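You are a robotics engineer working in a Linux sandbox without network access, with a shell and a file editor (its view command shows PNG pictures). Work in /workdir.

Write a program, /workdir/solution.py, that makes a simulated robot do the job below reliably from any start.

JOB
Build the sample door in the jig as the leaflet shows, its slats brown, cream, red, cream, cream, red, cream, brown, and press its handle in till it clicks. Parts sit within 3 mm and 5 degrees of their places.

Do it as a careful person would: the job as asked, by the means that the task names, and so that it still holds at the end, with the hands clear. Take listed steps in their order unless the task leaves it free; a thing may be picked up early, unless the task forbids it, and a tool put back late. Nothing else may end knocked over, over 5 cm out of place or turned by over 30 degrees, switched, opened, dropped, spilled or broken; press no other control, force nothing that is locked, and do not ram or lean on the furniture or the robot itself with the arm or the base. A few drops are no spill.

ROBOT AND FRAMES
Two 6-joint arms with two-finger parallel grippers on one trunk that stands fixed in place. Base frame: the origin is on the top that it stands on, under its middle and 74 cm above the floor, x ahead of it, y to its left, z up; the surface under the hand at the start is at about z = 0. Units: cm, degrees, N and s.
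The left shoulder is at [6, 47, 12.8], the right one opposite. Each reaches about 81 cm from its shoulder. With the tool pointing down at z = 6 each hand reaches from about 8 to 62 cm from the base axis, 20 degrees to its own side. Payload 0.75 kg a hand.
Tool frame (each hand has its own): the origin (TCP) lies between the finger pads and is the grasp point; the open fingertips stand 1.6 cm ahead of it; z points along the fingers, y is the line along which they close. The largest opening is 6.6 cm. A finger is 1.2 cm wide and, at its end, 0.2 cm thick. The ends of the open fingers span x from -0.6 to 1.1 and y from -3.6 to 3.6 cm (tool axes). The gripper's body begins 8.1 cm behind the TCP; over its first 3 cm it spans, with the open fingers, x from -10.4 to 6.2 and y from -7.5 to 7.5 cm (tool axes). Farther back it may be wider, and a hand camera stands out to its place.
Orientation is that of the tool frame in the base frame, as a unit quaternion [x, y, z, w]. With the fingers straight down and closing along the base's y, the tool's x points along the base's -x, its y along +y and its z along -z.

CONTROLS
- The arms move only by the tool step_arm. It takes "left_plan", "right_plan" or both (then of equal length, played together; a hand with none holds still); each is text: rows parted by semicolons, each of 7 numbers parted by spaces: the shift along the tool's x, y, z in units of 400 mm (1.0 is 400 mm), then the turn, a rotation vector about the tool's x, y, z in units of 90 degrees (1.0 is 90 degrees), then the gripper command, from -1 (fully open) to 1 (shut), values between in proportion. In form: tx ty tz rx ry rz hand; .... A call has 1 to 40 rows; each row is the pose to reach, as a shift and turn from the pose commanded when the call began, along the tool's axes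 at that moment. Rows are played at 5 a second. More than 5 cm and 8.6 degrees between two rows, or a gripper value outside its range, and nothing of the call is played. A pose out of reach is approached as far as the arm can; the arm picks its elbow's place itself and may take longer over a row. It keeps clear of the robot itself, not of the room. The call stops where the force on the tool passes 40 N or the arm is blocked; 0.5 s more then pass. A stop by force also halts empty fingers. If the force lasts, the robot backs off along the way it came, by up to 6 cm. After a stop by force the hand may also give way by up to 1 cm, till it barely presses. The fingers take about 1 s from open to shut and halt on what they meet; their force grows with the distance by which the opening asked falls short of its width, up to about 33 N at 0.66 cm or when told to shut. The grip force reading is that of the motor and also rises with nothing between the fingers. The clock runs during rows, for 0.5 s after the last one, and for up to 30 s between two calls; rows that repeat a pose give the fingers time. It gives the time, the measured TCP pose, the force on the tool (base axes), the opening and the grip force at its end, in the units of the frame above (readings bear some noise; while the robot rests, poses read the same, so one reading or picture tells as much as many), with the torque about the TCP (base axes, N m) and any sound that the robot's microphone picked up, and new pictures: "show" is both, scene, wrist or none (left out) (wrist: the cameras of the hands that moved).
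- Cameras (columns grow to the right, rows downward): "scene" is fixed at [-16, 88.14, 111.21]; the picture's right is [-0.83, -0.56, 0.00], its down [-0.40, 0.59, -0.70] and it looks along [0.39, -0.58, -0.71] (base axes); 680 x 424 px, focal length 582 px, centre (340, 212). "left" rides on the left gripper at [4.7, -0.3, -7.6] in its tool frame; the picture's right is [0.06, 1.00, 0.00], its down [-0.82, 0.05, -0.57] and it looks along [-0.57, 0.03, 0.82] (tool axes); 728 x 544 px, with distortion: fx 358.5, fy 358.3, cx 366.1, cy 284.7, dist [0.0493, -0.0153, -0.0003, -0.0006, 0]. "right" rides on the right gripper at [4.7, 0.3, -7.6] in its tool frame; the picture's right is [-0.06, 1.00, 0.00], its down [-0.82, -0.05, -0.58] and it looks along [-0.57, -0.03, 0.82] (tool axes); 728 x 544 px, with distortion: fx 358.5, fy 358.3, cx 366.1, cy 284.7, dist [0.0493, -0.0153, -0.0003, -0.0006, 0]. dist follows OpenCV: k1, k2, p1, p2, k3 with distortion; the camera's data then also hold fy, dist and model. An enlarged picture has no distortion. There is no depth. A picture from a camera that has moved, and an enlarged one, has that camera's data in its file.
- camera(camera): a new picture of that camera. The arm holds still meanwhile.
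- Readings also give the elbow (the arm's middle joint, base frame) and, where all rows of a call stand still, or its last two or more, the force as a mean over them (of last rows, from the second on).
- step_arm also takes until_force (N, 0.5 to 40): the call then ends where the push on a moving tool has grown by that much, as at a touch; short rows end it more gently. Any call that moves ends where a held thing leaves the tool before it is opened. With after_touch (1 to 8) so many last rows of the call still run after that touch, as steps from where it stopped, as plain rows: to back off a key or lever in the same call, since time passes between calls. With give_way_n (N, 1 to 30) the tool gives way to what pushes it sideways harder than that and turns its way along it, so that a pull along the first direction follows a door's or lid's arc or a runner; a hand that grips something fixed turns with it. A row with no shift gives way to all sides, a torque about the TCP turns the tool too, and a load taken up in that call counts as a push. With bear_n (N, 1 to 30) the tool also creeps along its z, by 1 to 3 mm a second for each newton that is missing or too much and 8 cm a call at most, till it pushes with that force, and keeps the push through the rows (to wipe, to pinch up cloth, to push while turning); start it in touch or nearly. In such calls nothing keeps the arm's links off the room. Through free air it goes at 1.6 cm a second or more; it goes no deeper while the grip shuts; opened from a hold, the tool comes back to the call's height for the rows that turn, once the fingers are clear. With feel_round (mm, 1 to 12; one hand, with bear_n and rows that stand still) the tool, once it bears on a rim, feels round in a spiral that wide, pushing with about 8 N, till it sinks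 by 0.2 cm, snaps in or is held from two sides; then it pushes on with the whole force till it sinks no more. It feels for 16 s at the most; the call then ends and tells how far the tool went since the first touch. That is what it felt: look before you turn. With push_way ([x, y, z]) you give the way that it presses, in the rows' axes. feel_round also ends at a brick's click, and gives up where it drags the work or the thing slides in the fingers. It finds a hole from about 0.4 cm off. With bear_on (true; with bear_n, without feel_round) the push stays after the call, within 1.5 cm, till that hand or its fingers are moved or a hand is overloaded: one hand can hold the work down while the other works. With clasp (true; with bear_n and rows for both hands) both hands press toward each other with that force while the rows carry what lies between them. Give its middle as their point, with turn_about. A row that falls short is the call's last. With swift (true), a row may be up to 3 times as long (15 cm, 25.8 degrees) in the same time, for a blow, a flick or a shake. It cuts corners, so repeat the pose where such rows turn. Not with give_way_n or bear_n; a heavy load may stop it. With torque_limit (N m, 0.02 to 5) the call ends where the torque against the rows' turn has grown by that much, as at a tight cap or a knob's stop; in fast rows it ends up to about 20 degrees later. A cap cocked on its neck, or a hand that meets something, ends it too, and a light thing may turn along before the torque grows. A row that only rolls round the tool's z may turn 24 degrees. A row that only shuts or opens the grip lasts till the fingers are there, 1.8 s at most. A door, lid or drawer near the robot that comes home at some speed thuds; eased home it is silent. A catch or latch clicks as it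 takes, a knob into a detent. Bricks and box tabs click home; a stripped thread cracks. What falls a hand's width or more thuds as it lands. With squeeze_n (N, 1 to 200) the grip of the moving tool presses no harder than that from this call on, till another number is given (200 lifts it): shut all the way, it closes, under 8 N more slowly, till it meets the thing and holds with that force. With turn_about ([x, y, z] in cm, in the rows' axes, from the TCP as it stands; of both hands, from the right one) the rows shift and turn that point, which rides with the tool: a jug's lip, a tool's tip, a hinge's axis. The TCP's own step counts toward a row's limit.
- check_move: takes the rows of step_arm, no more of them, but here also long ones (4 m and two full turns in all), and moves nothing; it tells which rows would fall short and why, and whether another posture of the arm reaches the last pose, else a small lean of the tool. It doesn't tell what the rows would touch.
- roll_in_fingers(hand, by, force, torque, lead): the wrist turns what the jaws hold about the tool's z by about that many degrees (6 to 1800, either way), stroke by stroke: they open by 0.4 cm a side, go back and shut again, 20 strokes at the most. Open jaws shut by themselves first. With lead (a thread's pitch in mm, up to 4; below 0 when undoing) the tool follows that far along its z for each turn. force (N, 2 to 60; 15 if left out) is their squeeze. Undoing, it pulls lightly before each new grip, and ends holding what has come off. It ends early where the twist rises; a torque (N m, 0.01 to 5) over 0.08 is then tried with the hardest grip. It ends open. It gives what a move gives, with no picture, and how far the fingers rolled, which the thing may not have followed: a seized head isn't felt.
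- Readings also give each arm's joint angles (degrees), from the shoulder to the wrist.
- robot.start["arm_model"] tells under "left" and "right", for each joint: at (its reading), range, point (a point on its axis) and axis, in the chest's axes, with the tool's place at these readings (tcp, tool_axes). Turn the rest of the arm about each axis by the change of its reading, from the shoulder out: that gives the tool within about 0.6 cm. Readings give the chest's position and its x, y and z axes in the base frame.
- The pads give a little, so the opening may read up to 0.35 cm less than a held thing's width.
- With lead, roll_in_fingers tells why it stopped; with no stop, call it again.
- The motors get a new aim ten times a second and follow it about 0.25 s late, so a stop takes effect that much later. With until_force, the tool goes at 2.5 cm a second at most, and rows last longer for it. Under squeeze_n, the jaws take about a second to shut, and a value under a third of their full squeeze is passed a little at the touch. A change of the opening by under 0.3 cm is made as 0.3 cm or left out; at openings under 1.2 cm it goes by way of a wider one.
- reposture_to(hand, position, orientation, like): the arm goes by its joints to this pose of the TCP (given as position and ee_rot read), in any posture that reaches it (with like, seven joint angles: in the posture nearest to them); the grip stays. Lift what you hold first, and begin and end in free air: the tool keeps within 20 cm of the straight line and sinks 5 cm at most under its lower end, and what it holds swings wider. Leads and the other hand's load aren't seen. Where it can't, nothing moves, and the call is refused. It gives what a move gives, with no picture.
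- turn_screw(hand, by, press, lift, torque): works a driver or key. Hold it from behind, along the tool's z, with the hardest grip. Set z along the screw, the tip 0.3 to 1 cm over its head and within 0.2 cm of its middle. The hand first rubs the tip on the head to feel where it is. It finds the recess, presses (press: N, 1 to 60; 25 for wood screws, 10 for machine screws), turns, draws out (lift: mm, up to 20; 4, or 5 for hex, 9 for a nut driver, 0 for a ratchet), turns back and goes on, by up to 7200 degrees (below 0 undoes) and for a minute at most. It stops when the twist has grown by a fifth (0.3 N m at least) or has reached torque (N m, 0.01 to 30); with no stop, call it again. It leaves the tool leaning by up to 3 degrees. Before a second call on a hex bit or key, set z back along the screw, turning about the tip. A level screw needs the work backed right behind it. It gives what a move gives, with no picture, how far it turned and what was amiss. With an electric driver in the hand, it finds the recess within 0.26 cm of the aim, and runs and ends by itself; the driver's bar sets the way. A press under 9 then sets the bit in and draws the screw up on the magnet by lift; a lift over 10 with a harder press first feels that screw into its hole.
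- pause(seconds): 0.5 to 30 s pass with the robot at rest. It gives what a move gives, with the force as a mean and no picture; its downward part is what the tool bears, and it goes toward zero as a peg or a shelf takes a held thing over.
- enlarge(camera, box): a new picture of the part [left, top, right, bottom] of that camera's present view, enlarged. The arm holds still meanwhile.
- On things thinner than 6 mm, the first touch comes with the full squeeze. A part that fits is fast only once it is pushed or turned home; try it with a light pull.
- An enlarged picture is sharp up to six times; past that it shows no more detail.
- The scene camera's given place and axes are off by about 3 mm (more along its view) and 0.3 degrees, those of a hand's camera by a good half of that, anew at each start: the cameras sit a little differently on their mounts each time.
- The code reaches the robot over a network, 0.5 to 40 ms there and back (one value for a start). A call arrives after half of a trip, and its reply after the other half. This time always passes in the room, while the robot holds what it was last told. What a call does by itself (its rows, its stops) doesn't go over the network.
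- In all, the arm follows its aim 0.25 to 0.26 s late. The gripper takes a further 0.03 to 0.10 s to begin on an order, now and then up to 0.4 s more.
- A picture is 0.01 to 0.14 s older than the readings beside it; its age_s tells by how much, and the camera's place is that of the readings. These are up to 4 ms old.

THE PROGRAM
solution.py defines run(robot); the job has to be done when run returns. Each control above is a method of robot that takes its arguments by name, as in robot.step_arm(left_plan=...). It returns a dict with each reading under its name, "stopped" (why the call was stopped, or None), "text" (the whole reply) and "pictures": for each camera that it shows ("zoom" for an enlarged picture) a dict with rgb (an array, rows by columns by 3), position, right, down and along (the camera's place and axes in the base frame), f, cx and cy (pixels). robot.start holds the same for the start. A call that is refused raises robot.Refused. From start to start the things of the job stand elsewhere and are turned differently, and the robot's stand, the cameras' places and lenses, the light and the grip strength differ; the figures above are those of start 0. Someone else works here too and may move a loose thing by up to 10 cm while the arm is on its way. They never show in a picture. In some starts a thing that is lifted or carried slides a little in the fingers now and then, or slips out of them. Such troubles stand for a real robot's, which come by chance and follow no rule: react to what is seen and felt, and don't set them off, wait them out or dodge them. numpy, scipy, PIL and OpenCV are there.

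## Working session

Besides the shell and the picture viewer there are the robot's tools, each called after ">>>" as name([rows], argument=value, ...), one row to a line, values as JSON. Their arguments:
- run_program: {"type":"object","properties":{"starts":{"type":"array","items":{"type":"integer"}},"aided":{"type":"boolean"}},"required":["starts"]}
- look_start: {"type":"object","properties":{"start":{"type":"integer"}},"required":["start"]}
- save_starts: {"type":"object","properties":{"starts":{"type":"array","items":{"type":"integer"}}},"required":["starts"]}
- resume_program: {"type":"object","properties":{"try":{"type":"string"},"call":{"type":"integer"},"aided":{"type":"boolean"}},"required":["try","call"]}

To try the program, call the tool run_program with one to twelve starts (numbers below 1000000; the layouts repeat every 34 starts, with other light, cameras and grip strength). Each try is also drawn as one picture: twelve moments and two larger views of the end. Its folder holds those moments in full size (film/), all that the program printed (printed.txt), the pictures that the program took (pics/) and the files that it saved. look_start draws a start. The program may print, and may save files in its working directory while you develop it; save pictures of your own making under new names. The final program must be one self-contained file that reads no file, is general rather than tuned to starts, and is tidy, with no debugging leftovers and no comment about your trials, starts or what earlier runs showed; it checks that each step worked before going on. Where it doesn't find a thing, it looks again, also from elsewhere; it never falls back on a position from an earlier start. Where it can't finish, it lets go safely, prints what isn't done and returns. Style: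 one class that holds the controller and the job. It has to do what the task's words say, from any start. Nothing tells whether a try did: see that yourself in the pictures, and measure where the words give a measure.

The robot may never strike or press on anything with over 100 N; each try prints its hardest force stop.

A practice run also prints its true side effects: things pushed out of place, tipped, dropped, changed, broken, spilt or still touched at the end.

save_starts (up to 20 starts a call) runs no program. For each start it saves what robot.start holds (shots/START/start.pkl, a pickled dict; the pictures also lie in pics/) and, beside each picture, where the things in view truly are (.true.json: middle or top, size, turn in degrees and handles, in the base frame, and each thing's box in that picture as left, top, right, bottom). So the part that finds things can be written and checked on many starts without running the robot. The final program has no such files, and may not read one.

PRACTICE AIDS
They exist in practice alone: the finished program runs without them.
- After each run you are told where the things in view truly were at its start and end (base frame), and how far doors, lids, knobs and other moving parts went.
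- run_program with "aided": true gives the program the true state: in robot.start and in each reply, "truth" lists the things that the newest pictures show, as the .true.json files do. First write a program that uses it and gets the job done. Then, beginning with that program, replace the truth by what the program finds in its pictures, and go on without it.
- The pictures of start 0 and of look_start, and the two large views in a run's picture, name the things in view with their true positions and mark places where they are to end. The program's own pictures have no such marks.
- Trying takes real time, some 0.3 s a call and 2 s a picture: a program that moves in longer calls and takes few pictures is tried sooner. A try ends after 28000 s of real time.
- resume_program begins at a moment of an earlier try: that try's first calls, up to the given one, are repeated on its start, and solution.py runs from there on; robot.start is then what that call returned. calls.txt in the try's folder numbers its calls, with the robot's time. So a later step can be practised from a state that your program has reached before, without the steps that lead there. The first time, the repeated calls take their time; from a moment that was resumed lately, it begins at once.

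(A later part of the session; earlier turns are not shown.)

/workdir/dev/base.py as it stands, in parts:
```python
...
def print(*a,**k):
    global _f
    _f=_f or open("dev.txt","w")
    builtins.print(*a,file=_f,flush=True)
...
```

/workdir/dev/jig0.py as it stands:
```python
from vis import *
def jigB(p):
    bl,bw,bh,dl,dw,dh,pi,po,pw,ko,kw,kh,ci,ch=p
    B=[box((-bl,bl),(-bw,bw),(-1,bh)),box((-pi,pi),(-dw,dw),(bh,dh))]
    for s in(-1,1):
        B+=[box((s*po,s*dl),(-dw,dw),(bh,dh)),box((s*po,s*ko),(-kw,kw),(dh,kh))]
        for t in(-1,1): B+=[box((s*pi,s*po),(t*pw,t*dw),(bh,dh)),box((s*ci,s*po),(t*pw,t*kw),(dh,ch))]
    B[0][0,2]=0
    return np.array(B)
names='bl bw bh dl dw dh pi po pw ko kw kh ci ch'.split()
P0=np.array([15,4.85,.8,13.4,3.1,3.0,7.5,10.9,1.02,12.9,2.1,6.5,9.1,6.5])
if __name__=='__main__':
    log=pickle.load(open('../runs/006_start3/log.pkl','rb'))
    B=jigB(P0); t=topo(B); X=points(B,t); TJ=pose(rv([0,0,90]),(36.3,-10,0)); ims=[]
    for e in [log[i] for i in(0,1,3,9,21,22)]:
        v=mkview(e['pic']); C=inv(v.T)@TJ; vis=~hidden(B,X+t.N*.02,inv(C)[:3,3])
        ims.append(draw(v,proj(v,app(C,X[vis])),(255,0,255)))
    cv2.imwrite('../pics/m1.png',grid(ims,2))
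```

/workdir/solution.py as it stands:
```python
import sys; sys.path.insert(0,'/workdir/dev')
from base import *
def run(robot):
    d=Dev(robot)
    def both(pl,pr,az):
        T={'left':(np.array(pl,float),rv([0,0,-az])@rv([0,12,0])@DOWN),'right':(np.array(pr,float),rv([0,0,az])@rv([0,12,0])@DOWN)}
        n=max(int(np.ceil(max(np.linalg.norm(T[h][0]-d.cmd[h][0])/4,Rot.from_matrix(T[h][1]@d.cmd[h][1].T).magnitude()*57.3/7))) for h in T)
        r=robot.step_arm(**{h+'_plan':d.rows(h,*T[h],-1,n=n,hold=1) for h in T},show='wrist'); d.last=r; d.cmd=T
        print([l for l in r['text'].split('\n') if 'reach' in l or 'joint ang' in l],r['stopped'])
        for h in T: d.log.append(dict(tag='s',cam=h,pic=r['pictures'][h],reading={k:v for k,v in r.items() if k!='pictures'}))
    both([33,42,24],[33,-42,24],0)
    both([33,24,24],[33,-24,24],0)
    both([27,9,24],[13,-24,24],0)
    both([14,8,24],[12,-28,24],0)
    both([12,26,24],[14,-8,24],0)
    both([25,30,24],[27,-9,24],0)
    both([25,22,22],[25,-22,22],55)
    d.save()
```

View /workdir/pics/m1.png

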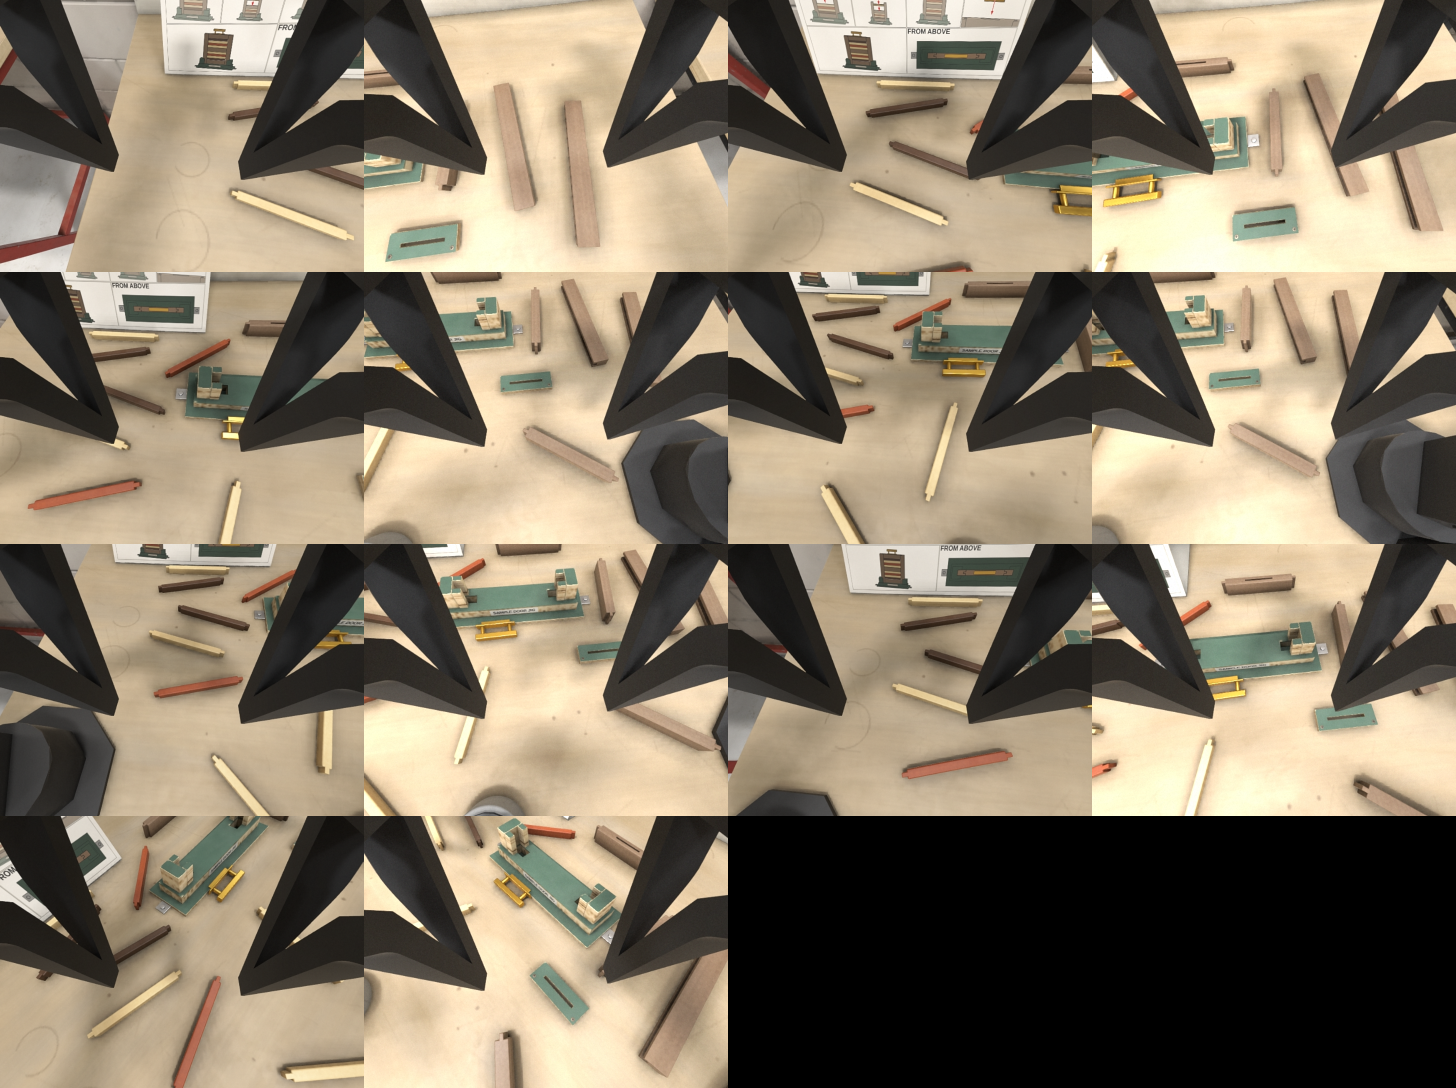

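```bash
cd /workdir; ls; ls dev runs; wc -l dev/*.py solution.py; cat dev/base.py dev/vis.py
```

```text
dev
dump.py
pics
runs
shots
solution.py
start0
dev:
__pycache__
an1.pkl
an1.py
an2.py
ba.py
ba3.pkl
base.py
bp.py
cal.py
cal2.pkl
cal2.py
grip.py
jig0.py
kin.py
lay.pkl
lay.py
mont.py
plot.py
vis.py

runs:
003_start3
004_start3
005_start3
006_start3
007_start3
008_start3
009_start3
010_start0
010_start6
   12 dev/an1.py
   12 dev/an2.py
  106 dev/ba.py
   52 dev/base.py
    4 dev/bp.py
   18 dev/cal.py
   36 dev/cal2.py
   12 dev/grip.py
   18 dev/jig0.py
   37 dev/kin.py
   25 dev/lay.py
   11 dev/mont.py
   15 dev/plot.py
   70 dev/vis.py
   18 solution.py
  446 total
import numpy as np, cv2, pickle, time, os
from scipy.spatial.transform import Rotation as Rot
def unit(v):
    v=np.asarray(v,float); return v/np.linalg.norm(v)
def frame(z,x):
    z=unit(z); x=np.asarray(x,float); x=unit(x-z*(x@z)); return np.column_stack([x,np.cross(z,x),z])
def rv(v): return Rot.from_rotvec(np.radians(v)).as_matrix()
DOWN=frame([0,0,-1],[-1,0,0])
import builtins
_f=None
def print(*a,**k):
    global _f
    _f=_f or open("dev.txt","w")
    builtins.print(*a,file=_f,flush=True)
class Dev:
    def __init__(s,robot):
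        s.r=robot; s.last=robot.start; s.log=[]
        s.cmd={h:s.read(h) for h in('left','right')}
        s.g={h:-1. for h in('left','right')}
        s.n=0
    def read(s,h):
        return np.array(s.last[h+'_position'],float),Rot.from_quat(s.last[h+'_ee_rot']).as_matrix()
    def rows(s,h,p,R,g,step=3.5,ang=7.,hold=0,n=None):
        p0,R0=s.cmd[h]
        d=R0.T@(np.asarray(p,float)-p0); w=Rot.from_matrix(R0.T@R).as_rotvec(degrees=True)
        n=n or max(1,int(np.ceil(max(np.linalg.norm(d)/step,np.linalg.norm(w)/ang))))
        out=[]
        for k in list(range(1,n+1))+[n]*hold:
            out.append(' '.join('%.6f'%v for v in [*(d*k/n/40),*(w*k/n/90),g]))
        return ';'.join(out)
    def move(s,h,p=None,R=None,g=None,step=3.5,ang=7.,hold=0,**kw):
        p=s.cmd[h][0] if p is None else np.asarray(p,float); R=s.cmd[h][1] if R is None else R
        if g is not None: s.g[h]=g
        t=time.time()
        r=s.r.step_arm(**{h+'_plan':s.rows(h,p,R,s.g[h],step,ang,hold)},**kw)
        s.last=r; s.cmd[h]=(p,R)
        q,Q=s.read(h)
        print(h,'cmd',np.round(p,2),'err',np.round(q-p,2),np.round(Rot.from_matrix(Q@R.T).as_rotvec(degrees=True),1),'F',r[h+'_force'],'w',r[h+'_grip_width'],'J',r[h+'_joint angles'],'t',r['time_s'],'real %.1f'%(time.time()-t),r['stopped'])
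        if r['stopped']:
            print(r['text']); s.cmd[h]=s.read(h)
        return r
    def cam(s,c,tag=''):
        t=time.time()
        r=s.r.camera(camera=c)
        s.log.append(dict(tag=tag,cam=c,pic=r['pictures'][c],reading={k:v for k,v in s.last.items() if k!='pictures'},truth=r.get('truth')))
        print('pic',c,tag,'real %.1f'%(time.time()-t))
        return r['pictures'][c]
    def zoom(s,c,box,tag=''):
        r=s.r.enlarge(camera=c,box=box)
        s.log.append(dict(tag=tag,cam=c,box=box,pic=r['pictures']['zoom'],reading={k:v for k,v in s.last.items() if k!='pictures'},truth=r.get('truth')))
        return r['pictures']['zoom']
    def save(s): pickle.dump(s.log,open('log.pkl','wb'))
import numpy as np, cv2, pickle, itertools
from scipy.spatial.transform import Rotation as Rot
from types import SimpleNamespace as NS
def pose(R=np.eye(3),p=(0,0,0)):
    T=np.eye(4); T[:3,:3]=R; T[:3,3]=p; return T
def rv(v): return Rot.from_rotvec(np.radians(v)).as_matrix()
def twist(x): return pose(Rot.from_rotvec(x[3:]).as_matrix(),x[:3])
def untwist(T): return np.r_[T[:3,3],Rot.from_matrix(T[:3,:3]).as_rotvec()]
def inv(T): return pose(T[:3,:3].T,-T[:3,:3].T@T[:3,3])
def app(T,X): return np.asarray(X)@T[:3,:3].T+T[:3,3]
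def mkview(pic):
    R=np.column_stack([pic['right'],pic['down'],pic['along']]); R=Rot.from_matrix(R).as_matrix()
    return NS(rgb=pic['rgb'],T=pose(R,pic['position']),f=np.array([pic['f'],pic.get('fy',pic['f'])]),c=np.array([pic['cx'],pic['cy']])-OFF,dist=pic.get('dist'))
OFF=0.5
def proj(v,Xc):
    z=np.maximum(Xc[...,2:],0.5); x=Xc[...,:2]/z
    if v.dist is not None:
        k1,k2,p1,p2=v.dist[:4]; r=np.minimum((x*x).sum(-1,keepdims=True),2.5); a,b=x[...,:1],x[...,1:]
        x=x*(1+k1*r+k2*r*r)+np.concatenate([2*p1*a*b+p2*(r+2*a*a),p1*(r+2*b*b)+2*p2*a*b],-1)
    return x*v.f+v.c
def inside(B,X):
    return ((X[:,None]>B[None,:,0])&(X[:,None]<B[None,:,1])).all(-1).any(-1)
def topo(B,step=0.3,eps=0.02):
    out=[]
    for i,b in enumerate(B):
        for a in range(3):
            j,k=(a+1)%3,(a+2)%3; L=b[1,a]-b[0,a]; n=max(2,int(L/step))
            if L<0.25: continue
            t=(0.1+(L-0.2)*(np.arange(n)+.5)/n)/L
            for sj,sk in itertools.product((0,1),(0,1)):
                W=np.zeros((n,3)); W[:,a]=t; W[:,j]=sj; W[:,k]=sk
                X=b[0]+W*(b[1]-b[0]); occ=[]; offs=[]
                for ej,ek in itertools.product((-1,1),(-1,1)):
                    o=np.zeros(3); o[j]=ej; o[k]=ek; offs.append(o); occ.append(inside(B,X+o*eps))
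                occ=np.array(occ); cnt=occ.sum(0); N=-(occ.T.astype(float)@np.array(offs))
                for m in np.nonzero((cnt==1)|(cnt==3))[0]: out.append((i,a,*W[m],*N[m],cnt[m]))
    o=np.array(out); return NS(box=o[:,0].astype(int),axis=o[:,1].astype(int),W=o[:,2:5],N=o[:,5:8],convex=o[:,8]==1)
def points(B,t,bevel=0): return B[t.box,0]+t.W*(B[t.box,1]-B[t.box,0])-t.N*t.convex[:,None]*bevel*0.293
def hidden(B,X,c):
    d=c-X; d=np.where(abs(d)<1e-9,1e-9,d)[:,None]
    t0=(B[None,:,0]-X[:,None])/d; t1=(B[None,:,1]-X[:,None])/d
    lo=np.minimum(t0,t1).max(-1); hi=np.maximum(t0,t1).min(-1)
    return ((hi>np.maximum(lo,0))&(lo<1)).any(-1)
def box(x,y,z): return np.array([sorted(x),sorted(y),sorted(z)],float).T
def sample(img,uv):
    s=uv.shape[:-1]; m=uv.reshape(s[0],-1,2).astype(np.float32)
    return cv2.remap(img,m,None,cv2.INTER_LINEAR,borderMode=cv2.BORDER_REPLICATE).reshape(*s,-1)
def search(img,uv,n,rng,prior=None):
    s=np.arange(-rng-1,rng+1.01,0.5); tng=np.c_[-n[:,1],n[:,0]]
    P=sum(sample(img,uv[:,None]+n[:,None]*s[None,:,None]+tng[:,None]*k) for k in(-1.5,0,1.5))/3
    G=np.linalg.norm(P[:,2:]-P[:,:-2],axis=-1); s=s[1:-1]
    pk=np.zeros_like(G); pk[:,1:-1]=G[:,1:-1]*(G[:,1:-1]>=G[:,2:])*(G[:,1:-1]>G[:,:-2])
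    i=np.clip((pk**0.5*np.exp(-.5*(s/(rng*.6))**2)).argmax(1),1,len(s)-2); r=np.arange(len(i))
    a,b,c=G[r,i-1],G[r,i],G[r,i+1]
    return s[i]+0.5*np.clip(0.5*(a-c)/np.minimum(a-2*b+c,-1e-9),-1,1),pk[r,i]
def draw(v,uv,col=(0,255,0),im=None,sc=1):
    if im is None: im=cv2.resize(np.ascontiguousarray(v.rgb[...,::-1]),None,fx=sc,fy=sc,interpolation=cv2.INTER_CUBIC)
    for p in uv: cv2.circle(im,tuple(np.round(((p+.5)*sc-.5)*16).astype(int).clip(-10**6,10**6).tolist()),12,col,-1,cv2.LINE_AA,4)
    return im
def darkmask(rgb):
    g=cv2.GaussianBlur(rgb,(0,0),1.5).max(-1); m=(g<62).astype(np.uint8)
    m=cv2.morphologyEx(m,cv2.MORPH_OPEN,np.ones((5,5)))
    n,l,st,_=cv2.connectedComponentsWithStats(m)
    keep=[i for i in range(1,n) if (l[-1]==i).any() or (l[:,0]==i).any() or (l[:,-1]==i).any()]
    return cv2.dilate(np.isin(l,keep).astype(np.uint8),np.ones((21,21)))>0
def grid(ims,cols):
    H=max(i.shape[0] for i in ims);W=max(i.shape[1] for i in ims); rows=(len(ims)+cols-1)//cols
    M=np.zeros((rows*H,cols*W,3),np.uint8)
    for k,i in enumerate(ims): M[k//cols*H:k//cols*H+i.shape[0],k%cols*W:k%cols*W+i.shape[1]]=i
    return M
```

```bash
cd /workdir; cat dev/kin.py dev/ba.py dev/cal2.py solution.py
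```

```text
from vis import *
IDX=[0,1,3,4,5,6]
class Arm:
    def __init__(s,start,h):
        m=start['arm_model'][h]; c=np.array(start['chest position'])
        s.at=np.array(m['at'])[IDX]; s.pt=np.array(m['point'])[IDX]+c; a=np.array(m['axis'])[IDX]; s.ax=a/np.linalg.norm(a,axis=1,keepdims=True)
        s.T0=pose(Rot.from_matrix(np.array(m['tool_axes']).T).as_matrix(),np.array(m['tcp'])+c); s.rng=np.array(m['range'])[IDX]
    def fk(s,q,full=False):
        T=np.eye(4); P=[];A=[]
        for p,a,d in zip(s.pt,s.ax,q-s.at):
            P.append(app(T,p)); A.append(T[:3,:3]@a); R=rv(a*d); T=T@pose(R,p-R@p)
        T=T@s.T0
        return (T,np.array(P),np.array(A)) if full else T
    def jac(s,q):
        T,P,A=s.fk(q,True); return np.r_[np.radians(np.cross(A,T[:3,3]-P)).T,A.T]
    def ik(s,T,q,n=20):
        q=np.array(q,float)
        for _ in range(n):
            F=s.fk(q); e=np.r_[T[:3,3]-F[:3,3],Rot.from_matrix(T[:3,:3]@F[:3,:3].T).as_rotvec(degrees=True)]
            if abs(e).max()<1e-4: break
            J=s.jac(q); d=np.linalg.solve(J.T@J+1e-5*np.eye(6),J.T@e); q+=d*min(1,20/abs(d).max())
        return q
def readT(r,h): return pose(Rot.from_quat(r[h+'_ee_rot']).as_matrix(),r[h+'_position'])
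def readq(r,h): return np.array(r[h+'_joint angles'])[IDX]
if __name__=='__main__':
    np.set_printoptions(suppress=True,linewidth=200,precision=3)
    st=pickle.load(open('../shots/3/start.pkl','rb'))
    b=pickle.load(open('ba3.pkl','rb'))
    for T,T0,h,r,n,m in b['G'][1::2]:
        A=Arm(st,h); F=A.fk(readq(r,h)); X=readT(r,h); d=untwist(inv(X)@F); c=untwist(inv(X)@T0)
        print(h,d[:3],np.degrees(d[3:]),c[:3],np.degrees(c[3:]),r['chest position'])
    for i in range(0,34,4):
        st=pickle.load(open(f'../shots/{i}/start.pkl','rb'))
        for h in('left','right'):
            A=Arm(st,h); T,P,X=A.fk(np.zeros(6),True); p=st[h] if h in st else st['pictures'][h]
            print(i,h,P[1],P[2]-P[1],P[4]-P[2],T[:3,3]-P[4],p['f'],p['cx'],p['cy'],p['dist'][:2])
    print(T,P,X)
from vis import *
import sys
from jig0 import jigB,names
D=dict(zip(names,[15,4.95,.8,13.5,3.03,2.85,7.5,10.78,1.01,13.,2.16,6.8,9.17,6.8]))
D.update(sl=8.25,ss=7.5,sw=.65,sh=1.6,st=.3,rl=8.25,rs=7.5,rw=.95,rh=3.,rt=.3,gw=.38,gd=.85,tl=12.,tw=1.6,th=.95,ol=3.1,ow=.22,nl=5.,nw=2.,nh=1.2,ml=3.2,mw=.3)
def mjig(D): return jigB([D[k] for k in names])
def mbar(l,s,w,h,t): return np.array([box((-s,s),(-w,w),(0,h)),box((s,l),(-t,t),(0,h)),box((-s,-l),(-t,t),(0,h))])
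def mslat(D): return mbar(*[D[k] for k in'sl ss sw sh st'.split()])
def mrail(D): return mbar(*[D[k] for k in'rl rs rw rh rt'.split()])
def mslot(D):
    l,s,w,h,t=[D[k] for k in'rl rs rw rh rt'.split()]; a,b=D['ol'],D['ow']
    return np.array([box((s,l),(-t,t),(0,h)),box((-s,-l),(-t,t),(0,h)),box((-s,-a),(-w,w),(0,h)),box((s,a),(-w,w),(0,h)),box((-a,a),(b,w),(0,h)),box((-a,a),(-b,-w),(0,h)),box((-a,a),(-b,b),(0,h-1.2))])
def mstile(D):
    l,w,h,g,d=[D[k] for k in'tl tw th gw gd'.split()]
    return np.array([box((-l,l),(-w,w-d),(0,2*h)),box((-l,l),(w-d,w),(0,h-g)),box((-l,l),(w-d,w),(h+g,2*h))])
def mstand(D):
    l,w,h,a,b=[D[k] for k in'nl nw nh ml mw'.split()]
    return np.array([box((-l,-a),(-w,w),(0,h)),box((l,a),(-w,w),(0,h)),box((-a,a),(b,w),(0,h)),box((-a,a),(-b,-w),(0,h))])
def planar(q): return pose(rv([0,0,q[2]]),(q[0],q[1],0))
def objects(truth,jig,stand):
    O=[NS(m=mjig,q=np.array(jig,float),bev=0.0,name='jig'),NS(m=mstand,q=np.array(stand,float),bev=0.0,name='stand')]
    for t in truth:
        n=t['name']; m=mslat if'slat'in n else mslot if'slotted'in n else mrail if'rail'in n else mstile if'stile'in n else None
        if m: O.append(NS(m=m,q=np.array([*t['centre'][:2],t['yaw']+(90 if m is mstile else 0)],float),bev=.06,name=n))
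    for o in O: o.q0=o.q.copy(); o.t=topo(o.m(D),0.3)
    return O
def coarse(gr,O):
    if 'init' in gr.e: gr.T=gr.e['init']; return
    if gr.e['cam']=='scene': return
    v=gr.v[0]; img=cv2.GaussianBlur(v.img,(0,0),2.5); gx=cv2.Sobel(img,-1,1,0); gy=cv2.Sobel(img,-1,0,1)
    S=np.dstack([(gx*gx).sum(-1),(gx*gy).sum(-1),(gy*gy).sum(-1)]); S[v.mask]=0
    Xs=[];Ds=[]
    for o in O:
        B=o.m(D); X=points(B,o.t); To=planar(o.q); ok=~hidden(B,X+o.t.N*.04,app(inv(To),gr.T[:3,3]))&(X[:,2]>.1)
        Xs.append(app(To,X[ok])); Ds.append(To[:3,o.t.axis[ok]].T)
    X=np.vstack(Xs); Dd=np.vstack(Ds); Xc=app(inv(gr.T),X); uv=proj(v,Xc)
    ok=(Xc[:,2]>3)&(abs(uv-[364,272])<[400,300]).all(1)&(np.linalg.norm(Xc,axis=1)<60); X=X[ok][::3]; Dd=Dd[ok][::3]
    tg=proj(v,app(inv(gr.T),X+.1*Dd))-proj(v,app(inv(gr.T),X)); tg/=np.linalg.norm(tg,axis=1,keepdims=True); n=np.c_[-tg[:,1],tg[:,0]]; nn=np.c_[n[:,0]**2,2*n[:,0]*n[:,1],n[:,1]**2]
    c=np.array(gr.e['reading'][gr.e['cam']+'_position']); best=np.zeros(6)
    for g in(np.array([(0,0,0,*w) for w in itertools.product(np.arange(-7,7.1,1),repeat=3)]),)+tuple(np.random.randn(1500,6)*np.array([.5,.5,.5,1,1,1])*k for k in(1,.6,.3)):
        g=g+best; R=Rot.from_rotvec(g[:,3:],degrees=True).as_matrix()
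        Y=np.einsum('kji,knj->kni',R,X[None]-c-g[:,None,:3])+c; uv=proj(v,app(inv(gr.T),Y))
        val=cv2.remap(S,uv.astype(np.float32),None,cv2.INTER_LINEAR); sc=(np.maximum((val*nn).sum(-1),0)**.25).sum(1); best=g[sc.argmax()]
    R=rv(best[3:]); gr.T=pose(R,c-R@c+best[:3])@gr.T
def run(log,O,free,sched,fixo=(0,)):
    G=[]
    for e in log:
        v=mkview(e['pic']); v.img=cv2.GaussianBlur(np.sqrt(v.rgb.astype(np.float32))*16,(0,0),.7); v.mask=darkmask(v.rgb) if e['cam']!='scene' else np.zeros(v.rgb.shape[:2],bool)
        if'box'in e and G and e['cam']!='scene': G[-1].v.append(v)
        else: G.append(NS(v=[v],T=v.T.copy(),T0=v.T.copy(),e=e))
    for gr in G: coarse(gr,O)
    nP=len(free); nO=len(O); N=nP+3*nO+6*len(G)
    for rng,mode in sched:
        H=np.zeros((N,N)); g=np.zeros(N); tot=[]
        Bs=[o.m(D) for o in O]; Xs=[points(B,o.t,o.bev) for B,o in zip(Bs,O)]
        dX=[[ (points(o.m({**D,k:D[k]+1e-4}),o.t,o.bev)-X)/1e-4 for k in free] for o,X in zip(O,Xs)]
        for gi,gr in enumerate(G):
            gr.dbg=[]; gr.res=[]
            for v in gr.v:
                dbg=[]
                for oi,o in enumerate(O):
                    X=Xs[oi]; To=planar(o.q); C=inv(gr.T)@To; Xc=app(C,X); uv=proj(v,Xc); h,w=v.mask.shape
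                    ok=(Xc[:,2]>3)&(uv[:,0]>6)&(uv[:,0]<w-6)&(uv[:,1]>6)&(uv[:,1]<h-6)&(np.linalg.norm(Xc,axis=1)<(45 if gr.e['cam']!='scene' else 200))&(X[:,2]>.1)
                    i=np.nonzero(ok)[0]; i=i[~v.mask[uv[i,1].astype(int),uv[i,0].astype(int)]]
                    for oj,o2 in enumerate(O):
                        if len(i)==0: break
                        M=inv(planar(o2.q)); i=i[~hidden(Bs[oj],app(M@To,X[i]+o.t.N[i]*.04),app(M,gr.T[:3,3]))]
                    if len(i)<5: continue
                    Xc=Xc[i]; uv=uv[i]; J=np.stack([(proj(v,Xc+1e-4*a)-uv)/1e-4 for a in np.eye(3)],-1)
                    tg=np.einsum('nij,nj->ni',J,C[:3,o.t.axis[i]].T); tg/=np.linalg.norm(tg,axis=1,keepdims=True); n=np.c_[-tg[:,1],tg[:,0]]
                    k=v.f[0]/358 if gr.e['cam']!='scene' else 1
                    r,st=search(v.img,uv,n,round(rng*k**.7)); a=np.einsum('ni,nij->nj',n,J)
                    wt=np.clip(st/15,0,1)/(1+(r/(max(rng*k**.7/4,.6)))**2)
                    ao=a@C[:3,:3]; aw=a@gr.T[:3,:3].T; Xw=app(To,X[i])-To[:3,3]
                    A=np.c_[np.array([(ao*d[i]).sum(1) for d in dX[oi]]).T,aw[:,:2],np.radians(np.cross(Xw,aw)[:,2]),-a,-np.cross(Xc,a)]
                    idx=np.r_[np.arange(nP),nP+3*oi+np.arange(3),nP+3*nO+6*gi+np.arange(6)]
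                    H[np.ix_(idx,idx)]+=A.T@(A*wt[:,None]); g[idx]+=A.T@(wt*r); tot+=list(r[st>10]); gr.res+=list(r[st>10]); dbg.append(uv)
                gr.dbg.append(np.vstack(dbg) if dbg else np.zeros((0,2)))
        pr=np.r_[np.full(nP,1e9 if mode<2 else 300.),np.tile([30,30,3.],nO),np.tile([3,3,3,1e3,1e3,1e3],len(G))]
        for oi in range(nO):
            if mode==0 and oi!=1: pr[nP+3*oi:nP+3*oi+3]=1e9
            elif oi>1:
                s=slice(nP+3*oi,nP+3*oi+3); w=np.array([300,300,3.]); pr[s]=w; g[s]+=w*(O[oi].q0-O[oi].q)
        x=np.linalg.solve(H+np.diag(pr),g)
        for gi,gr in enumerate(G): k=nP+3*nO+6*gi; gr.H=H[k:k+6,k:k+6].copy()
        for k,d in zip(free,x): D[k]+=d
        for oi,o in enumerate(O): o.q+=x[nP+3*oi:nP+3*oi+3]
        for gi,gr in enumerate(G): gr.T=gr.T@twist(x[nP+3*nO+6*gi:][:6])
        print(rng,mode,len(tot),np.median(np.abs(tot)).round(3),flush=True)
    return G
if __name__=='__main__':
    l5=pickle.load(open('../runs/005_start3/log.pkl','rb')); l6=pickle.load(open('../runs/006_start3/log.pkl','rb'))
    import json
    truth=json.load(open('../shots/3/pics/000_scene.true.json'))['things']
    from bp import bp
    print([bp('../runs/003_start3/pics/006_zoom.json',uv,1.2) for uv in[(599,260),(631,294)]])
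    O=objects(truth,(36.3,-10,90),(22.0,-26.7,90))
    free=[k for k in D if k not in('sl','rl','tl','sh','rh','th')]
    G=run(l6+l5[4:],O,free,[(10,0)]*4+[(8,1)]*3+[(6,2)]*6+[(4,2)]*5+[(2.5,2)]*6)
    print({k:round(float(v),3) for k,v in D.items()})
    for o in O: print(o.name,o.q.round(2),(o.q-o.q0).round(2))
    for gr in G:
        d=untwist(inv(gr.T0)@gr.T); print(gr.e['cam'],gr.e['tag'],len(gr.res),np.median(np.abs(gr.res)).round(2) if gr.res else 0,(gr.T[:3,3]-gr.T0[:3,3]).round(2),np.degrees(gr.T0[:3,:3]@d[3:]).round(2),np.degrees(d[3:]).round(2))
    pickle.dump(dict(D=D,G=[(g.T,g.T0,g.e['cam'],g.e['reading'],len(g.res),np.median(np.abs(g.res)) if g.res else 9) for g in G]),open('ba3.pkl','wb'))
    ims=[draw(G[i].v[j],G[i].dbg[j],(255,0,255)) for i,j in[(2,0),(11,1),(13,1),(-2,1),(-3,1),(-10,1)]]
    cv2.imwrite('../pics/m1.png',grid(ims,2))
from kin import *
import ba,json
from scipy.optimize import least_squares
np.set_printoptions(suppress=True,linewidth=200,precision=2)
def grav(A,q):
    T,P,X=A.fk(q,True)
    coms=[(P[1]+P[2])/2,(P[2]+P[3])/2,(P[3]+P[4])/2,(P[4]+P[5])/2,app(T,[0,0,-9])]; ms=[.8,.32,.41,.12,.8]
    return np.array([sum(np.cross(c-P[j],[0,0,-9.81*m])@X[j] for k,(c,m) in enumerate(zip(coms,ms)) if k+1>=j) for j in range(6)])/100
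def pred(A,q,g,T0,x):
    M=inv(A.fk(q))@T0
    return A.fk(q+x[:6]+x[12:18]*g)@M@twist(np.r_[x[6:9],np.radians(x[9:12])])
SIG=np.r_[[3]*6,[.2]*3,[.2]*3,[.3,.3,.3,1,1,1]]
def fit(A,V,sig=SIG):
    def res(x):
        return np.concatenate([v.L@untwist(inv(v.T)@pred(A,v.q,v.g,v.T0,x)) for v in V]+[x/sig])
    return least_squares(res,np.zeros(len(sig)),loss='cauchy',f_scale=2).x
if __name__=='__main__':
    st=pickle.load(open('../shots/3/start.pkl','rb')); b=pickle.load(open('ba3.pkl','rb')); ba.D.update(b['D']); ba.D['gw']=.35
    l5=pickle.load(open('../runs/005_start3/log.pkl','rb')); l6=pickle.load(open('../runs/006_start3/log.pkl','rb')); log=l6+l5[4:]
    O=ba.objects(json.load(open('../shots/3/pics/000_scene.true.json'))['things'],(36.05,-10.01,90),(22,-26.89,90))
    G=[NS(T=T,T0=T0,e=e,H=np.diag([1e2]*3+[1e5]*3)*(m<.5 and n>700)+np.eye(6)*1e-3) for (T,T0,c,r,n,m),e in zip(b['G'],[e for e in log if 'box' not in e or e['cam']=='scene'])]
    for it in range(2):
        for h in('right','left'):
            A=Arm(st,h); V=[g for g in G if g.e['cam']==h]
            for v in V:
                v.q=A.ik(readT(v.e['reading'],h),readq(v.e['reading'],h)); v.g=grav(A,v.q)
                v.L=np.linalg.cholesky(np.linalg.inv(np.linalg.inv(v.H/20+1e-6*np.eye(6))+np.diag([.05**2]*3+[.001**2]*3))).T
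            x=fit(A,V); print(h,x[:6],x[6:12],x[12:])
            for v in V:
                v.e['init']=pred(A,v.q,v.g,v.T0,x); d=untwist(inv(v.T)@v.e['init'])
                if it: print('  ',v.q.round(),d[:3],np.degrees(d[3:]),np.linalg.norm(v.L@d).round(1),len(v.res),np.median(np.abs(v.res)).round(2))
        if it==0:
            G=ba.run(log,O,[k for k in ba.D if k not in('sl','rl','tl','sh','rh','th')],[(6,0)]*2+[(4,2)]*4+[(2.5,2)]*5)
            print({k:round(float(v),3) for k,v in ba.D.items()})
    for g in G: g.v=None; g.e={k:v for k,v in g.e.items() if k!='pic'}
    pickle.dump(G,open('cal2.pkl','wb'))
import sys; sys.path.insert(0,'/workdir/dev')
from base import *
def run(robot):
    d=Dev(robot)
    def both(pl,pr,az):
        T={'left':(np.array(pl,float),rv([0,0,-az])@rv([0,12,0])@DOWN),'right':(np.array(pr,float),rv([0,0,az])@rv([0,12,0])@DOWN)}
        n=max(int(np.ceil(max(np.linalg.norm(T[h][0]-d.cmd[h][0])/4,Rot.from_matrix(T[h][1]@d.cmd[h][1].T).magnitude()*57.3/7))) for h in T)
        r=robot.step_arm(**{h+'_plan':d.rows(h,*T[h],-1,n=n,hold=1) for h in T},show='wrist'); d.last=r; d.cmd=T
        print([l for l in r['text'].split('\n') if 'reach' in l or 'joint ang' in l],r['stopped'])
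        for h in T: d.log.append(dict(tag='s',cam=h,pic=r['pictures'][h],reading={k:v for k,v in r.items() if k!='pictures'}))
    both([33,42,24],[33,-42,24],0)
    both([33,24,24],[33,-24,24],0)
    both([27,9,24],[13,-24,24],0)
    both([14,8,24],[12,-28,24],0)
    both([12,26,24],[14,-8,24],0)
    both([25,30,24],[27,-9,24],0)
    both([25,22,22],[25,-22,22],55)
    d.save()
```

View /workdir/start0/pics/000_scene.png

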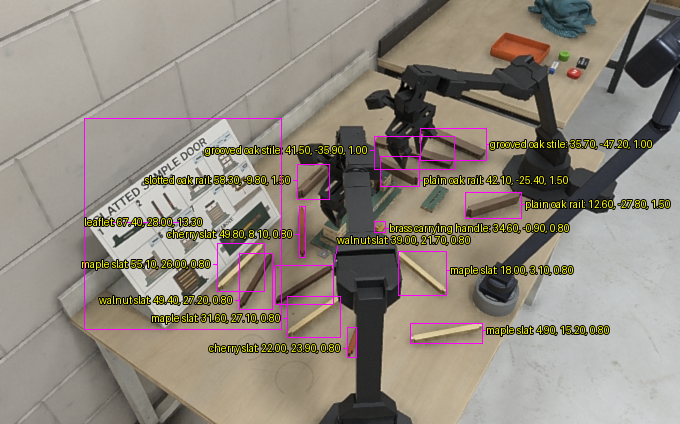

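```bash
cd /workdir; cat shots/3/pics/000_scene.true.json | python3 -c "
import json,sys
d=json.load(sys.stdin)
for k,v in d.items():
    if k!='things': print(k,v)
for t in d['things']: print(t)
"; ls pics runs/010_start0 runs/006_start3/pics; python3 -c "
import pickle
s=pickle.load(open('shots/3/start.pkl','rb'))
print(s.keys()); print(s['text']); print(s['arm_model']['left'])"
```

```text
time_s 0.0
{'name': 'grooved oak stile', 'centre': [47.3, -41.6, 1.0], 'size': [3.2, 1.9, 24.0], 'yaw': -87.0, 'tilt': 90, 'foot_top_z': [0.0, 1.9], 'box': [405, 119, 468, 173]}
{'name': 'grooved oak stile', 'centre': [43.5, -51.4, 1.0], 'size': [3.2, 1.9, 24.0], 'yaw': -79.0, 'tilt': 90, 'foot_top_z': [0.0, 1.9], 'box': [434, 115, 504, 164]}
{'name': 'plain oak rail', 'centre': [24.8, -9.4, 1.5], 'size': [16.5, 1.9, 3.0], 'yaw': -95.0, 'tilt': 0, 'foot_top_z': [0.0, 3.0], 'box': [372, 229, 425, 264]}
{'name': 'walnut slat', 'centre': [42.7, 21.9, 0.8], 'size': [16.5, 1.3, 1.6], 'yaw': -85.0, 'tilt': 0, 'foot_top_z': [0.0, 1.6], 'box': [237, 250, 271, 278]}
{'name': 'maple slat', 'centre': [24.2, 26.0, 0.8], 'size': [16.5, 1.3, 1.6], 'yaw': -90.0, 'tilt': 0, 'foot_top_z': [0.0, 1.6], 'box': [274, 300, 316, 332]}
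{'name': 'cherry slat', 'centre': [54.6, -16.4, 0.8], 'size': [16.5, 1.3, 1.6], 'yaw': -124.0, 'tilt': 0, 'foot_top_z': [0.0, 1.6], 'box': [352, 163, 382, 170]}
{'name': 'maple slat', 'centre': [33.6, 24.9, 0.8], 'size': [16.5, 1.3, 1.6], 'yaw': -96.0, 'tilt': 0, 'foot_top_z': [0.0, 1.6], 'box': [266, 274, 301, 293]}
{'name': 'plain oak rail', 'centre': [22.8, -37.9, 1.5], 'size': [16.5, 1.9, 3.0], 'yaw': 18.0, 'tilt': 0, 'foot_top_z': [0.0, 3.0], 'box': [456, 185, 511, 220]}
{'name': 'maple slat', 'centre': [49.1, 16.1, 0.8], 'size': [16.5, 1.3, 1.6], 'yaw': -81.0, 'tilt': 0, 'foot_top_z': [0.0, 1.6], 'box': [245, 215, 288, 252]}
{'name': 'cherry slat', 'centre': [12.3, 8.7, 0.8], 'size': [16.5, 1.3, 1.6], 'yaw': -106.0, 'tilt': 0, 'foot_top_z': [0.0, 1.6], 'box': [341, 306, 405, 331]}
{'name': 'maple slat', 'centre': [19.4, 16.3, 0.8], 'size': [16.5, 1.3, 1.6], 'yaw': -97.0, 'tilt': 0, 'foot_top_z': [0.0, 1.6], 'box': [301, 298, 361, 330]}
{'name': 'walnut slat', 'centre': [32.8, 8.5, 0.8], 'size': [16.5, 1.3, 1.6], 'yaw': -5.0, 'tilt': 0, 'foot_top_z': [0.0, 1.6], 'box': [311, 235, 343, 286]}
{'name': 'slotted oak rail', 'centre': [11.0, -14.7, 1.5], 'size': [16.5, 1.9, 3.0], 'yaw': -73.0, 'tilt': 0, 'foot_top_z': [0.0, 3.0], 'box': [430, 249, 467, 299]}
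{'name': 'brass carrying handle', 'centre': [12.6, -27.3, 0.7], 'size': [8.4, 1.4, 4.1], 'yaw': -7.0, 'tilt': 92, 'foot_top_z': [-0.1, 1.4], 'box': [467, 232, 496, 261]}
{'name': 'leaflet', 'centre': [62.6, 25.5, 13.3], 'size': [42.0, 19.3, 26.5], 'yaw': -90.0, 'tilt': 0, 'foot_top_z': [0.0, 26.5], 'box': [106, 105, 296, 279]}
pics:
m1.png
m2.png
m3.png

runs/006_start3/pics:
000_left.json
000_left.png
000_right.json
000_right.png
000_scene.json
000_scene.png
003_zoom.json
003_zoom.png
006_right.json
006_right.png
007_zoom.json
007_zoom.png
009_right.json
009_right.png
010_zoom.json
010_zoom.png
012_right.json
012_right.png
013_zoom.json
013_zoom.png
015_right.json
015_right.png
016_zoom.json
016_zoom.png
019_right.json
019_right.png
020_zoom.json
020_zoom.png
022_right.json
022_right.png
023_zoom.json
023_zoom.png
025_right.json
025_right.png
026_zoom.json
026_zoom.png
029_right.json
029_right.png
030_zoom.json
030_zoom.png
032_right.json
032_right.png
033_zoom.json
033_zoom.png
035_right.json
035_right.png
036_zoom.json
036_zoom.png
039_right.json
039_right.png
040_zoom.json
040_zoom.png
042_right.json
042_right.png
043_zoom.json
043_zoom.png
046_right.json
046_right.png
047_zoom.json
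047_zoom.png
049_right.json
049_right.png
050_zoom.json
050_zoom.png
054_left.json
054_left.png
055_zoom.json
055_zoom.png
057_left.json
057_left.png
058_zoom.json
058_zoom.png
060_left.json
060_left.png
061_zoom.json
061_zoom.png
063_left.json
063_left.png
064_zoom.json
064_zoom.png
067_left.json
067_left.png
068_zoom.json
068_zoom.png
070_left.json
070_left.png
071_zoom.json
071_zoom.png
073_left.json
073_left.png
074_zoom.json
074_zoom.png
077_left.json
077_left.png
078_zoom.json
078_zoom.png
080_left.json
080_left.png
081_zoom.json
081_zoom.png
083_left.json
083_left.png
084_zoom.json
084_zoom.png
087_left.json
087_left.png
088_zoom.json
088_zoom.png
090_left.json
090_left.png
091_zoom.json
091_zoom.png
094_left.json
094_left.png
095_zoom.json
095_zoom.png
097_left.json
097_left.png
098_zoom.json
098_zoom.png

runs/010_start0:
calls.txt
dev.txt
film
film.png
log.pkl
pics
printed.txt
solution.py
dict_keys(['stopped', 'text', 'time_s', 'left_position', 'left_ee_rot', 'left_force', 'left_torque', 'left_grip_width', 'left_grip_force', 'left_joint angles', 'left_elbow', 'right_position', 'right_ee_rot', 'right_force', 'right_torque', 'right_grip_width', 'right_grip_force', 'right_joint angles', 'right_elbow', 'chest position', 'chest axes', 'pictures', 'arm_model'])
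time_s: 0.0
left_position: [27.06, 10.1, 28.53]
left_ee_rot: [0.002, 1.0, 0.007, -0.004]
left_force: [-0.8, -0.3, -0.1]
left_torque: [-0.02, -0.03, -0.02]
left_grip_width: 6.61
left_grip_force: 0.1
left_joint angles: [60.3, 16.1, 0.0, 57.4, 0.0, 107.4, 60.1]
left_elbow: [13.0, 34.8, 40.0]
right_position: [39.68, -46.98, 28.06]
right_ee_rot: [-0.002, 1.0, -0.001, -0.008]
right_force: [0.7, -1.4, 0.3]
right_torque: [0.0, -0.04, 0.02]
right_grip_width: 6.61
right_grip_force: 0.0
right_joint angles: [0.1, -3.0, 0.0, 83.4, -0.2, 100.5, -0.2]
right_elbow: [10.41, -47.01, 43.11]
chest position: [0.01, -0.01, 12.79]
chest axes: [[1.0, 0.0, 0.0], [0.0, 1.0, 0.0], [0.0, 0.0, 1.0]]
{'at': [60.29, 16.1, 0.0, 57.41, -0.01, 107.43, 60.06], 'range': [[-175.0, 175.0], [-104.0, 70.0], [0.0, 0.0], [2.0, 178.0], [-175.0, 175.0], [-105.0, 126.0], [-175.0, 175.0]], 'point': [[6.0, 47.0, -4.8], [6.0, 47.0, 0.0], [6.0, 47.0, 0.0], [12.96, 34.81, 27.18], [22.46, 18.15, 32.86], [27.22, 9.82, 35.69], [27.13, 9.97, 25.22]], 'axis': [[0.0, 0.0, -1.0], [0.8685, 0.4956, 0.0], [0.0, 0.0, 0.0], [0.8685, 0.4956, 0.0], [-0.4752, 0.8328, -0.2839], [0.8685, 0.4957, 0.0001], [0.008, -0.0142, 0.9999]], 'slides': [False, False, False, False, False, False, False], 'tcp': [27.06, 10.11, 15.72], 'tool_axes': [[-1.0, 0.0031, 0.0072], [0.0033, 0.9999, 0.0142], [-0.0072, 0.0142, -0.9999]]}
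```

```bash
cd /workdir; ls runs/003_start3/pics runs/004_start3/pics runs/005_start3/pics | grep png | tr '\n' ' '; cat dev/mont.py; python3 dev/mont.py pics/m1.png 5 0.4 0 runs/005_start3/pics/*.png
```

```text
000_left.png 000_right.png 000_scene.png 001_zoom.png 002_zoom.png 003_zoom.png 004_zoom.png 005_zoom.png 006_zoom.png 007_zoom.png 000_left.png 000_right.png 000_scene.png 002_left.png 003_zoom.png 004_zoom.png 005_zoom.png 006_zoom.png 010_right.png 012_right.png 000_left.png 000_right.png 000_scene.png 002_left.png 003_zoom.png 005_left.png 006_zoom.png 010_right.png 011_zoom.png 013_right.png 014_zoom.png 017_right.png 018_zoom.png 021_right.png 022_zoom.png 025_right.png 026_zoom.png 029_right.png 030_zoom.png 032_right.png 033_zoom.png 035_right.png 036_zoom.png 039_right.png 040_zoom.png 042_right.png 043_zoom.png import cv2,numpy as np,sys
# usage: mont.py out cols scale rot files...
out,cols,sc,rot=sys.argv[1],int(sys.argv[2]),float(sys.argv[3]),int(sys.argv[4])
ims=[cv2.imread(f) for f in sys.argv[5:]]
if rot: ims=[cv2.rotate(i,cv2.ROTATE_180) for i in ims]
ims=[cv2.resize(i,None,fx=sc,fy=sc,interpolation=cv2.INTER_AREA if sc<1 else cv2.INTER_CUBIC) for i in ims]
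H=max(i.shape[0] for i in ims);W=max(i.shape[1] for i in ims)
rows=(len(ims)+cols-1)//cols
M=np.zeros((rows*H,cols*W,3),np.uint8)
for k,i in enumerate(ims): M[k//cols*H:k//cols*H+i.shape[0],k%cols*W:k%cols*W+i.shape[1]]=i
cv2.imwrite(out,M)
```

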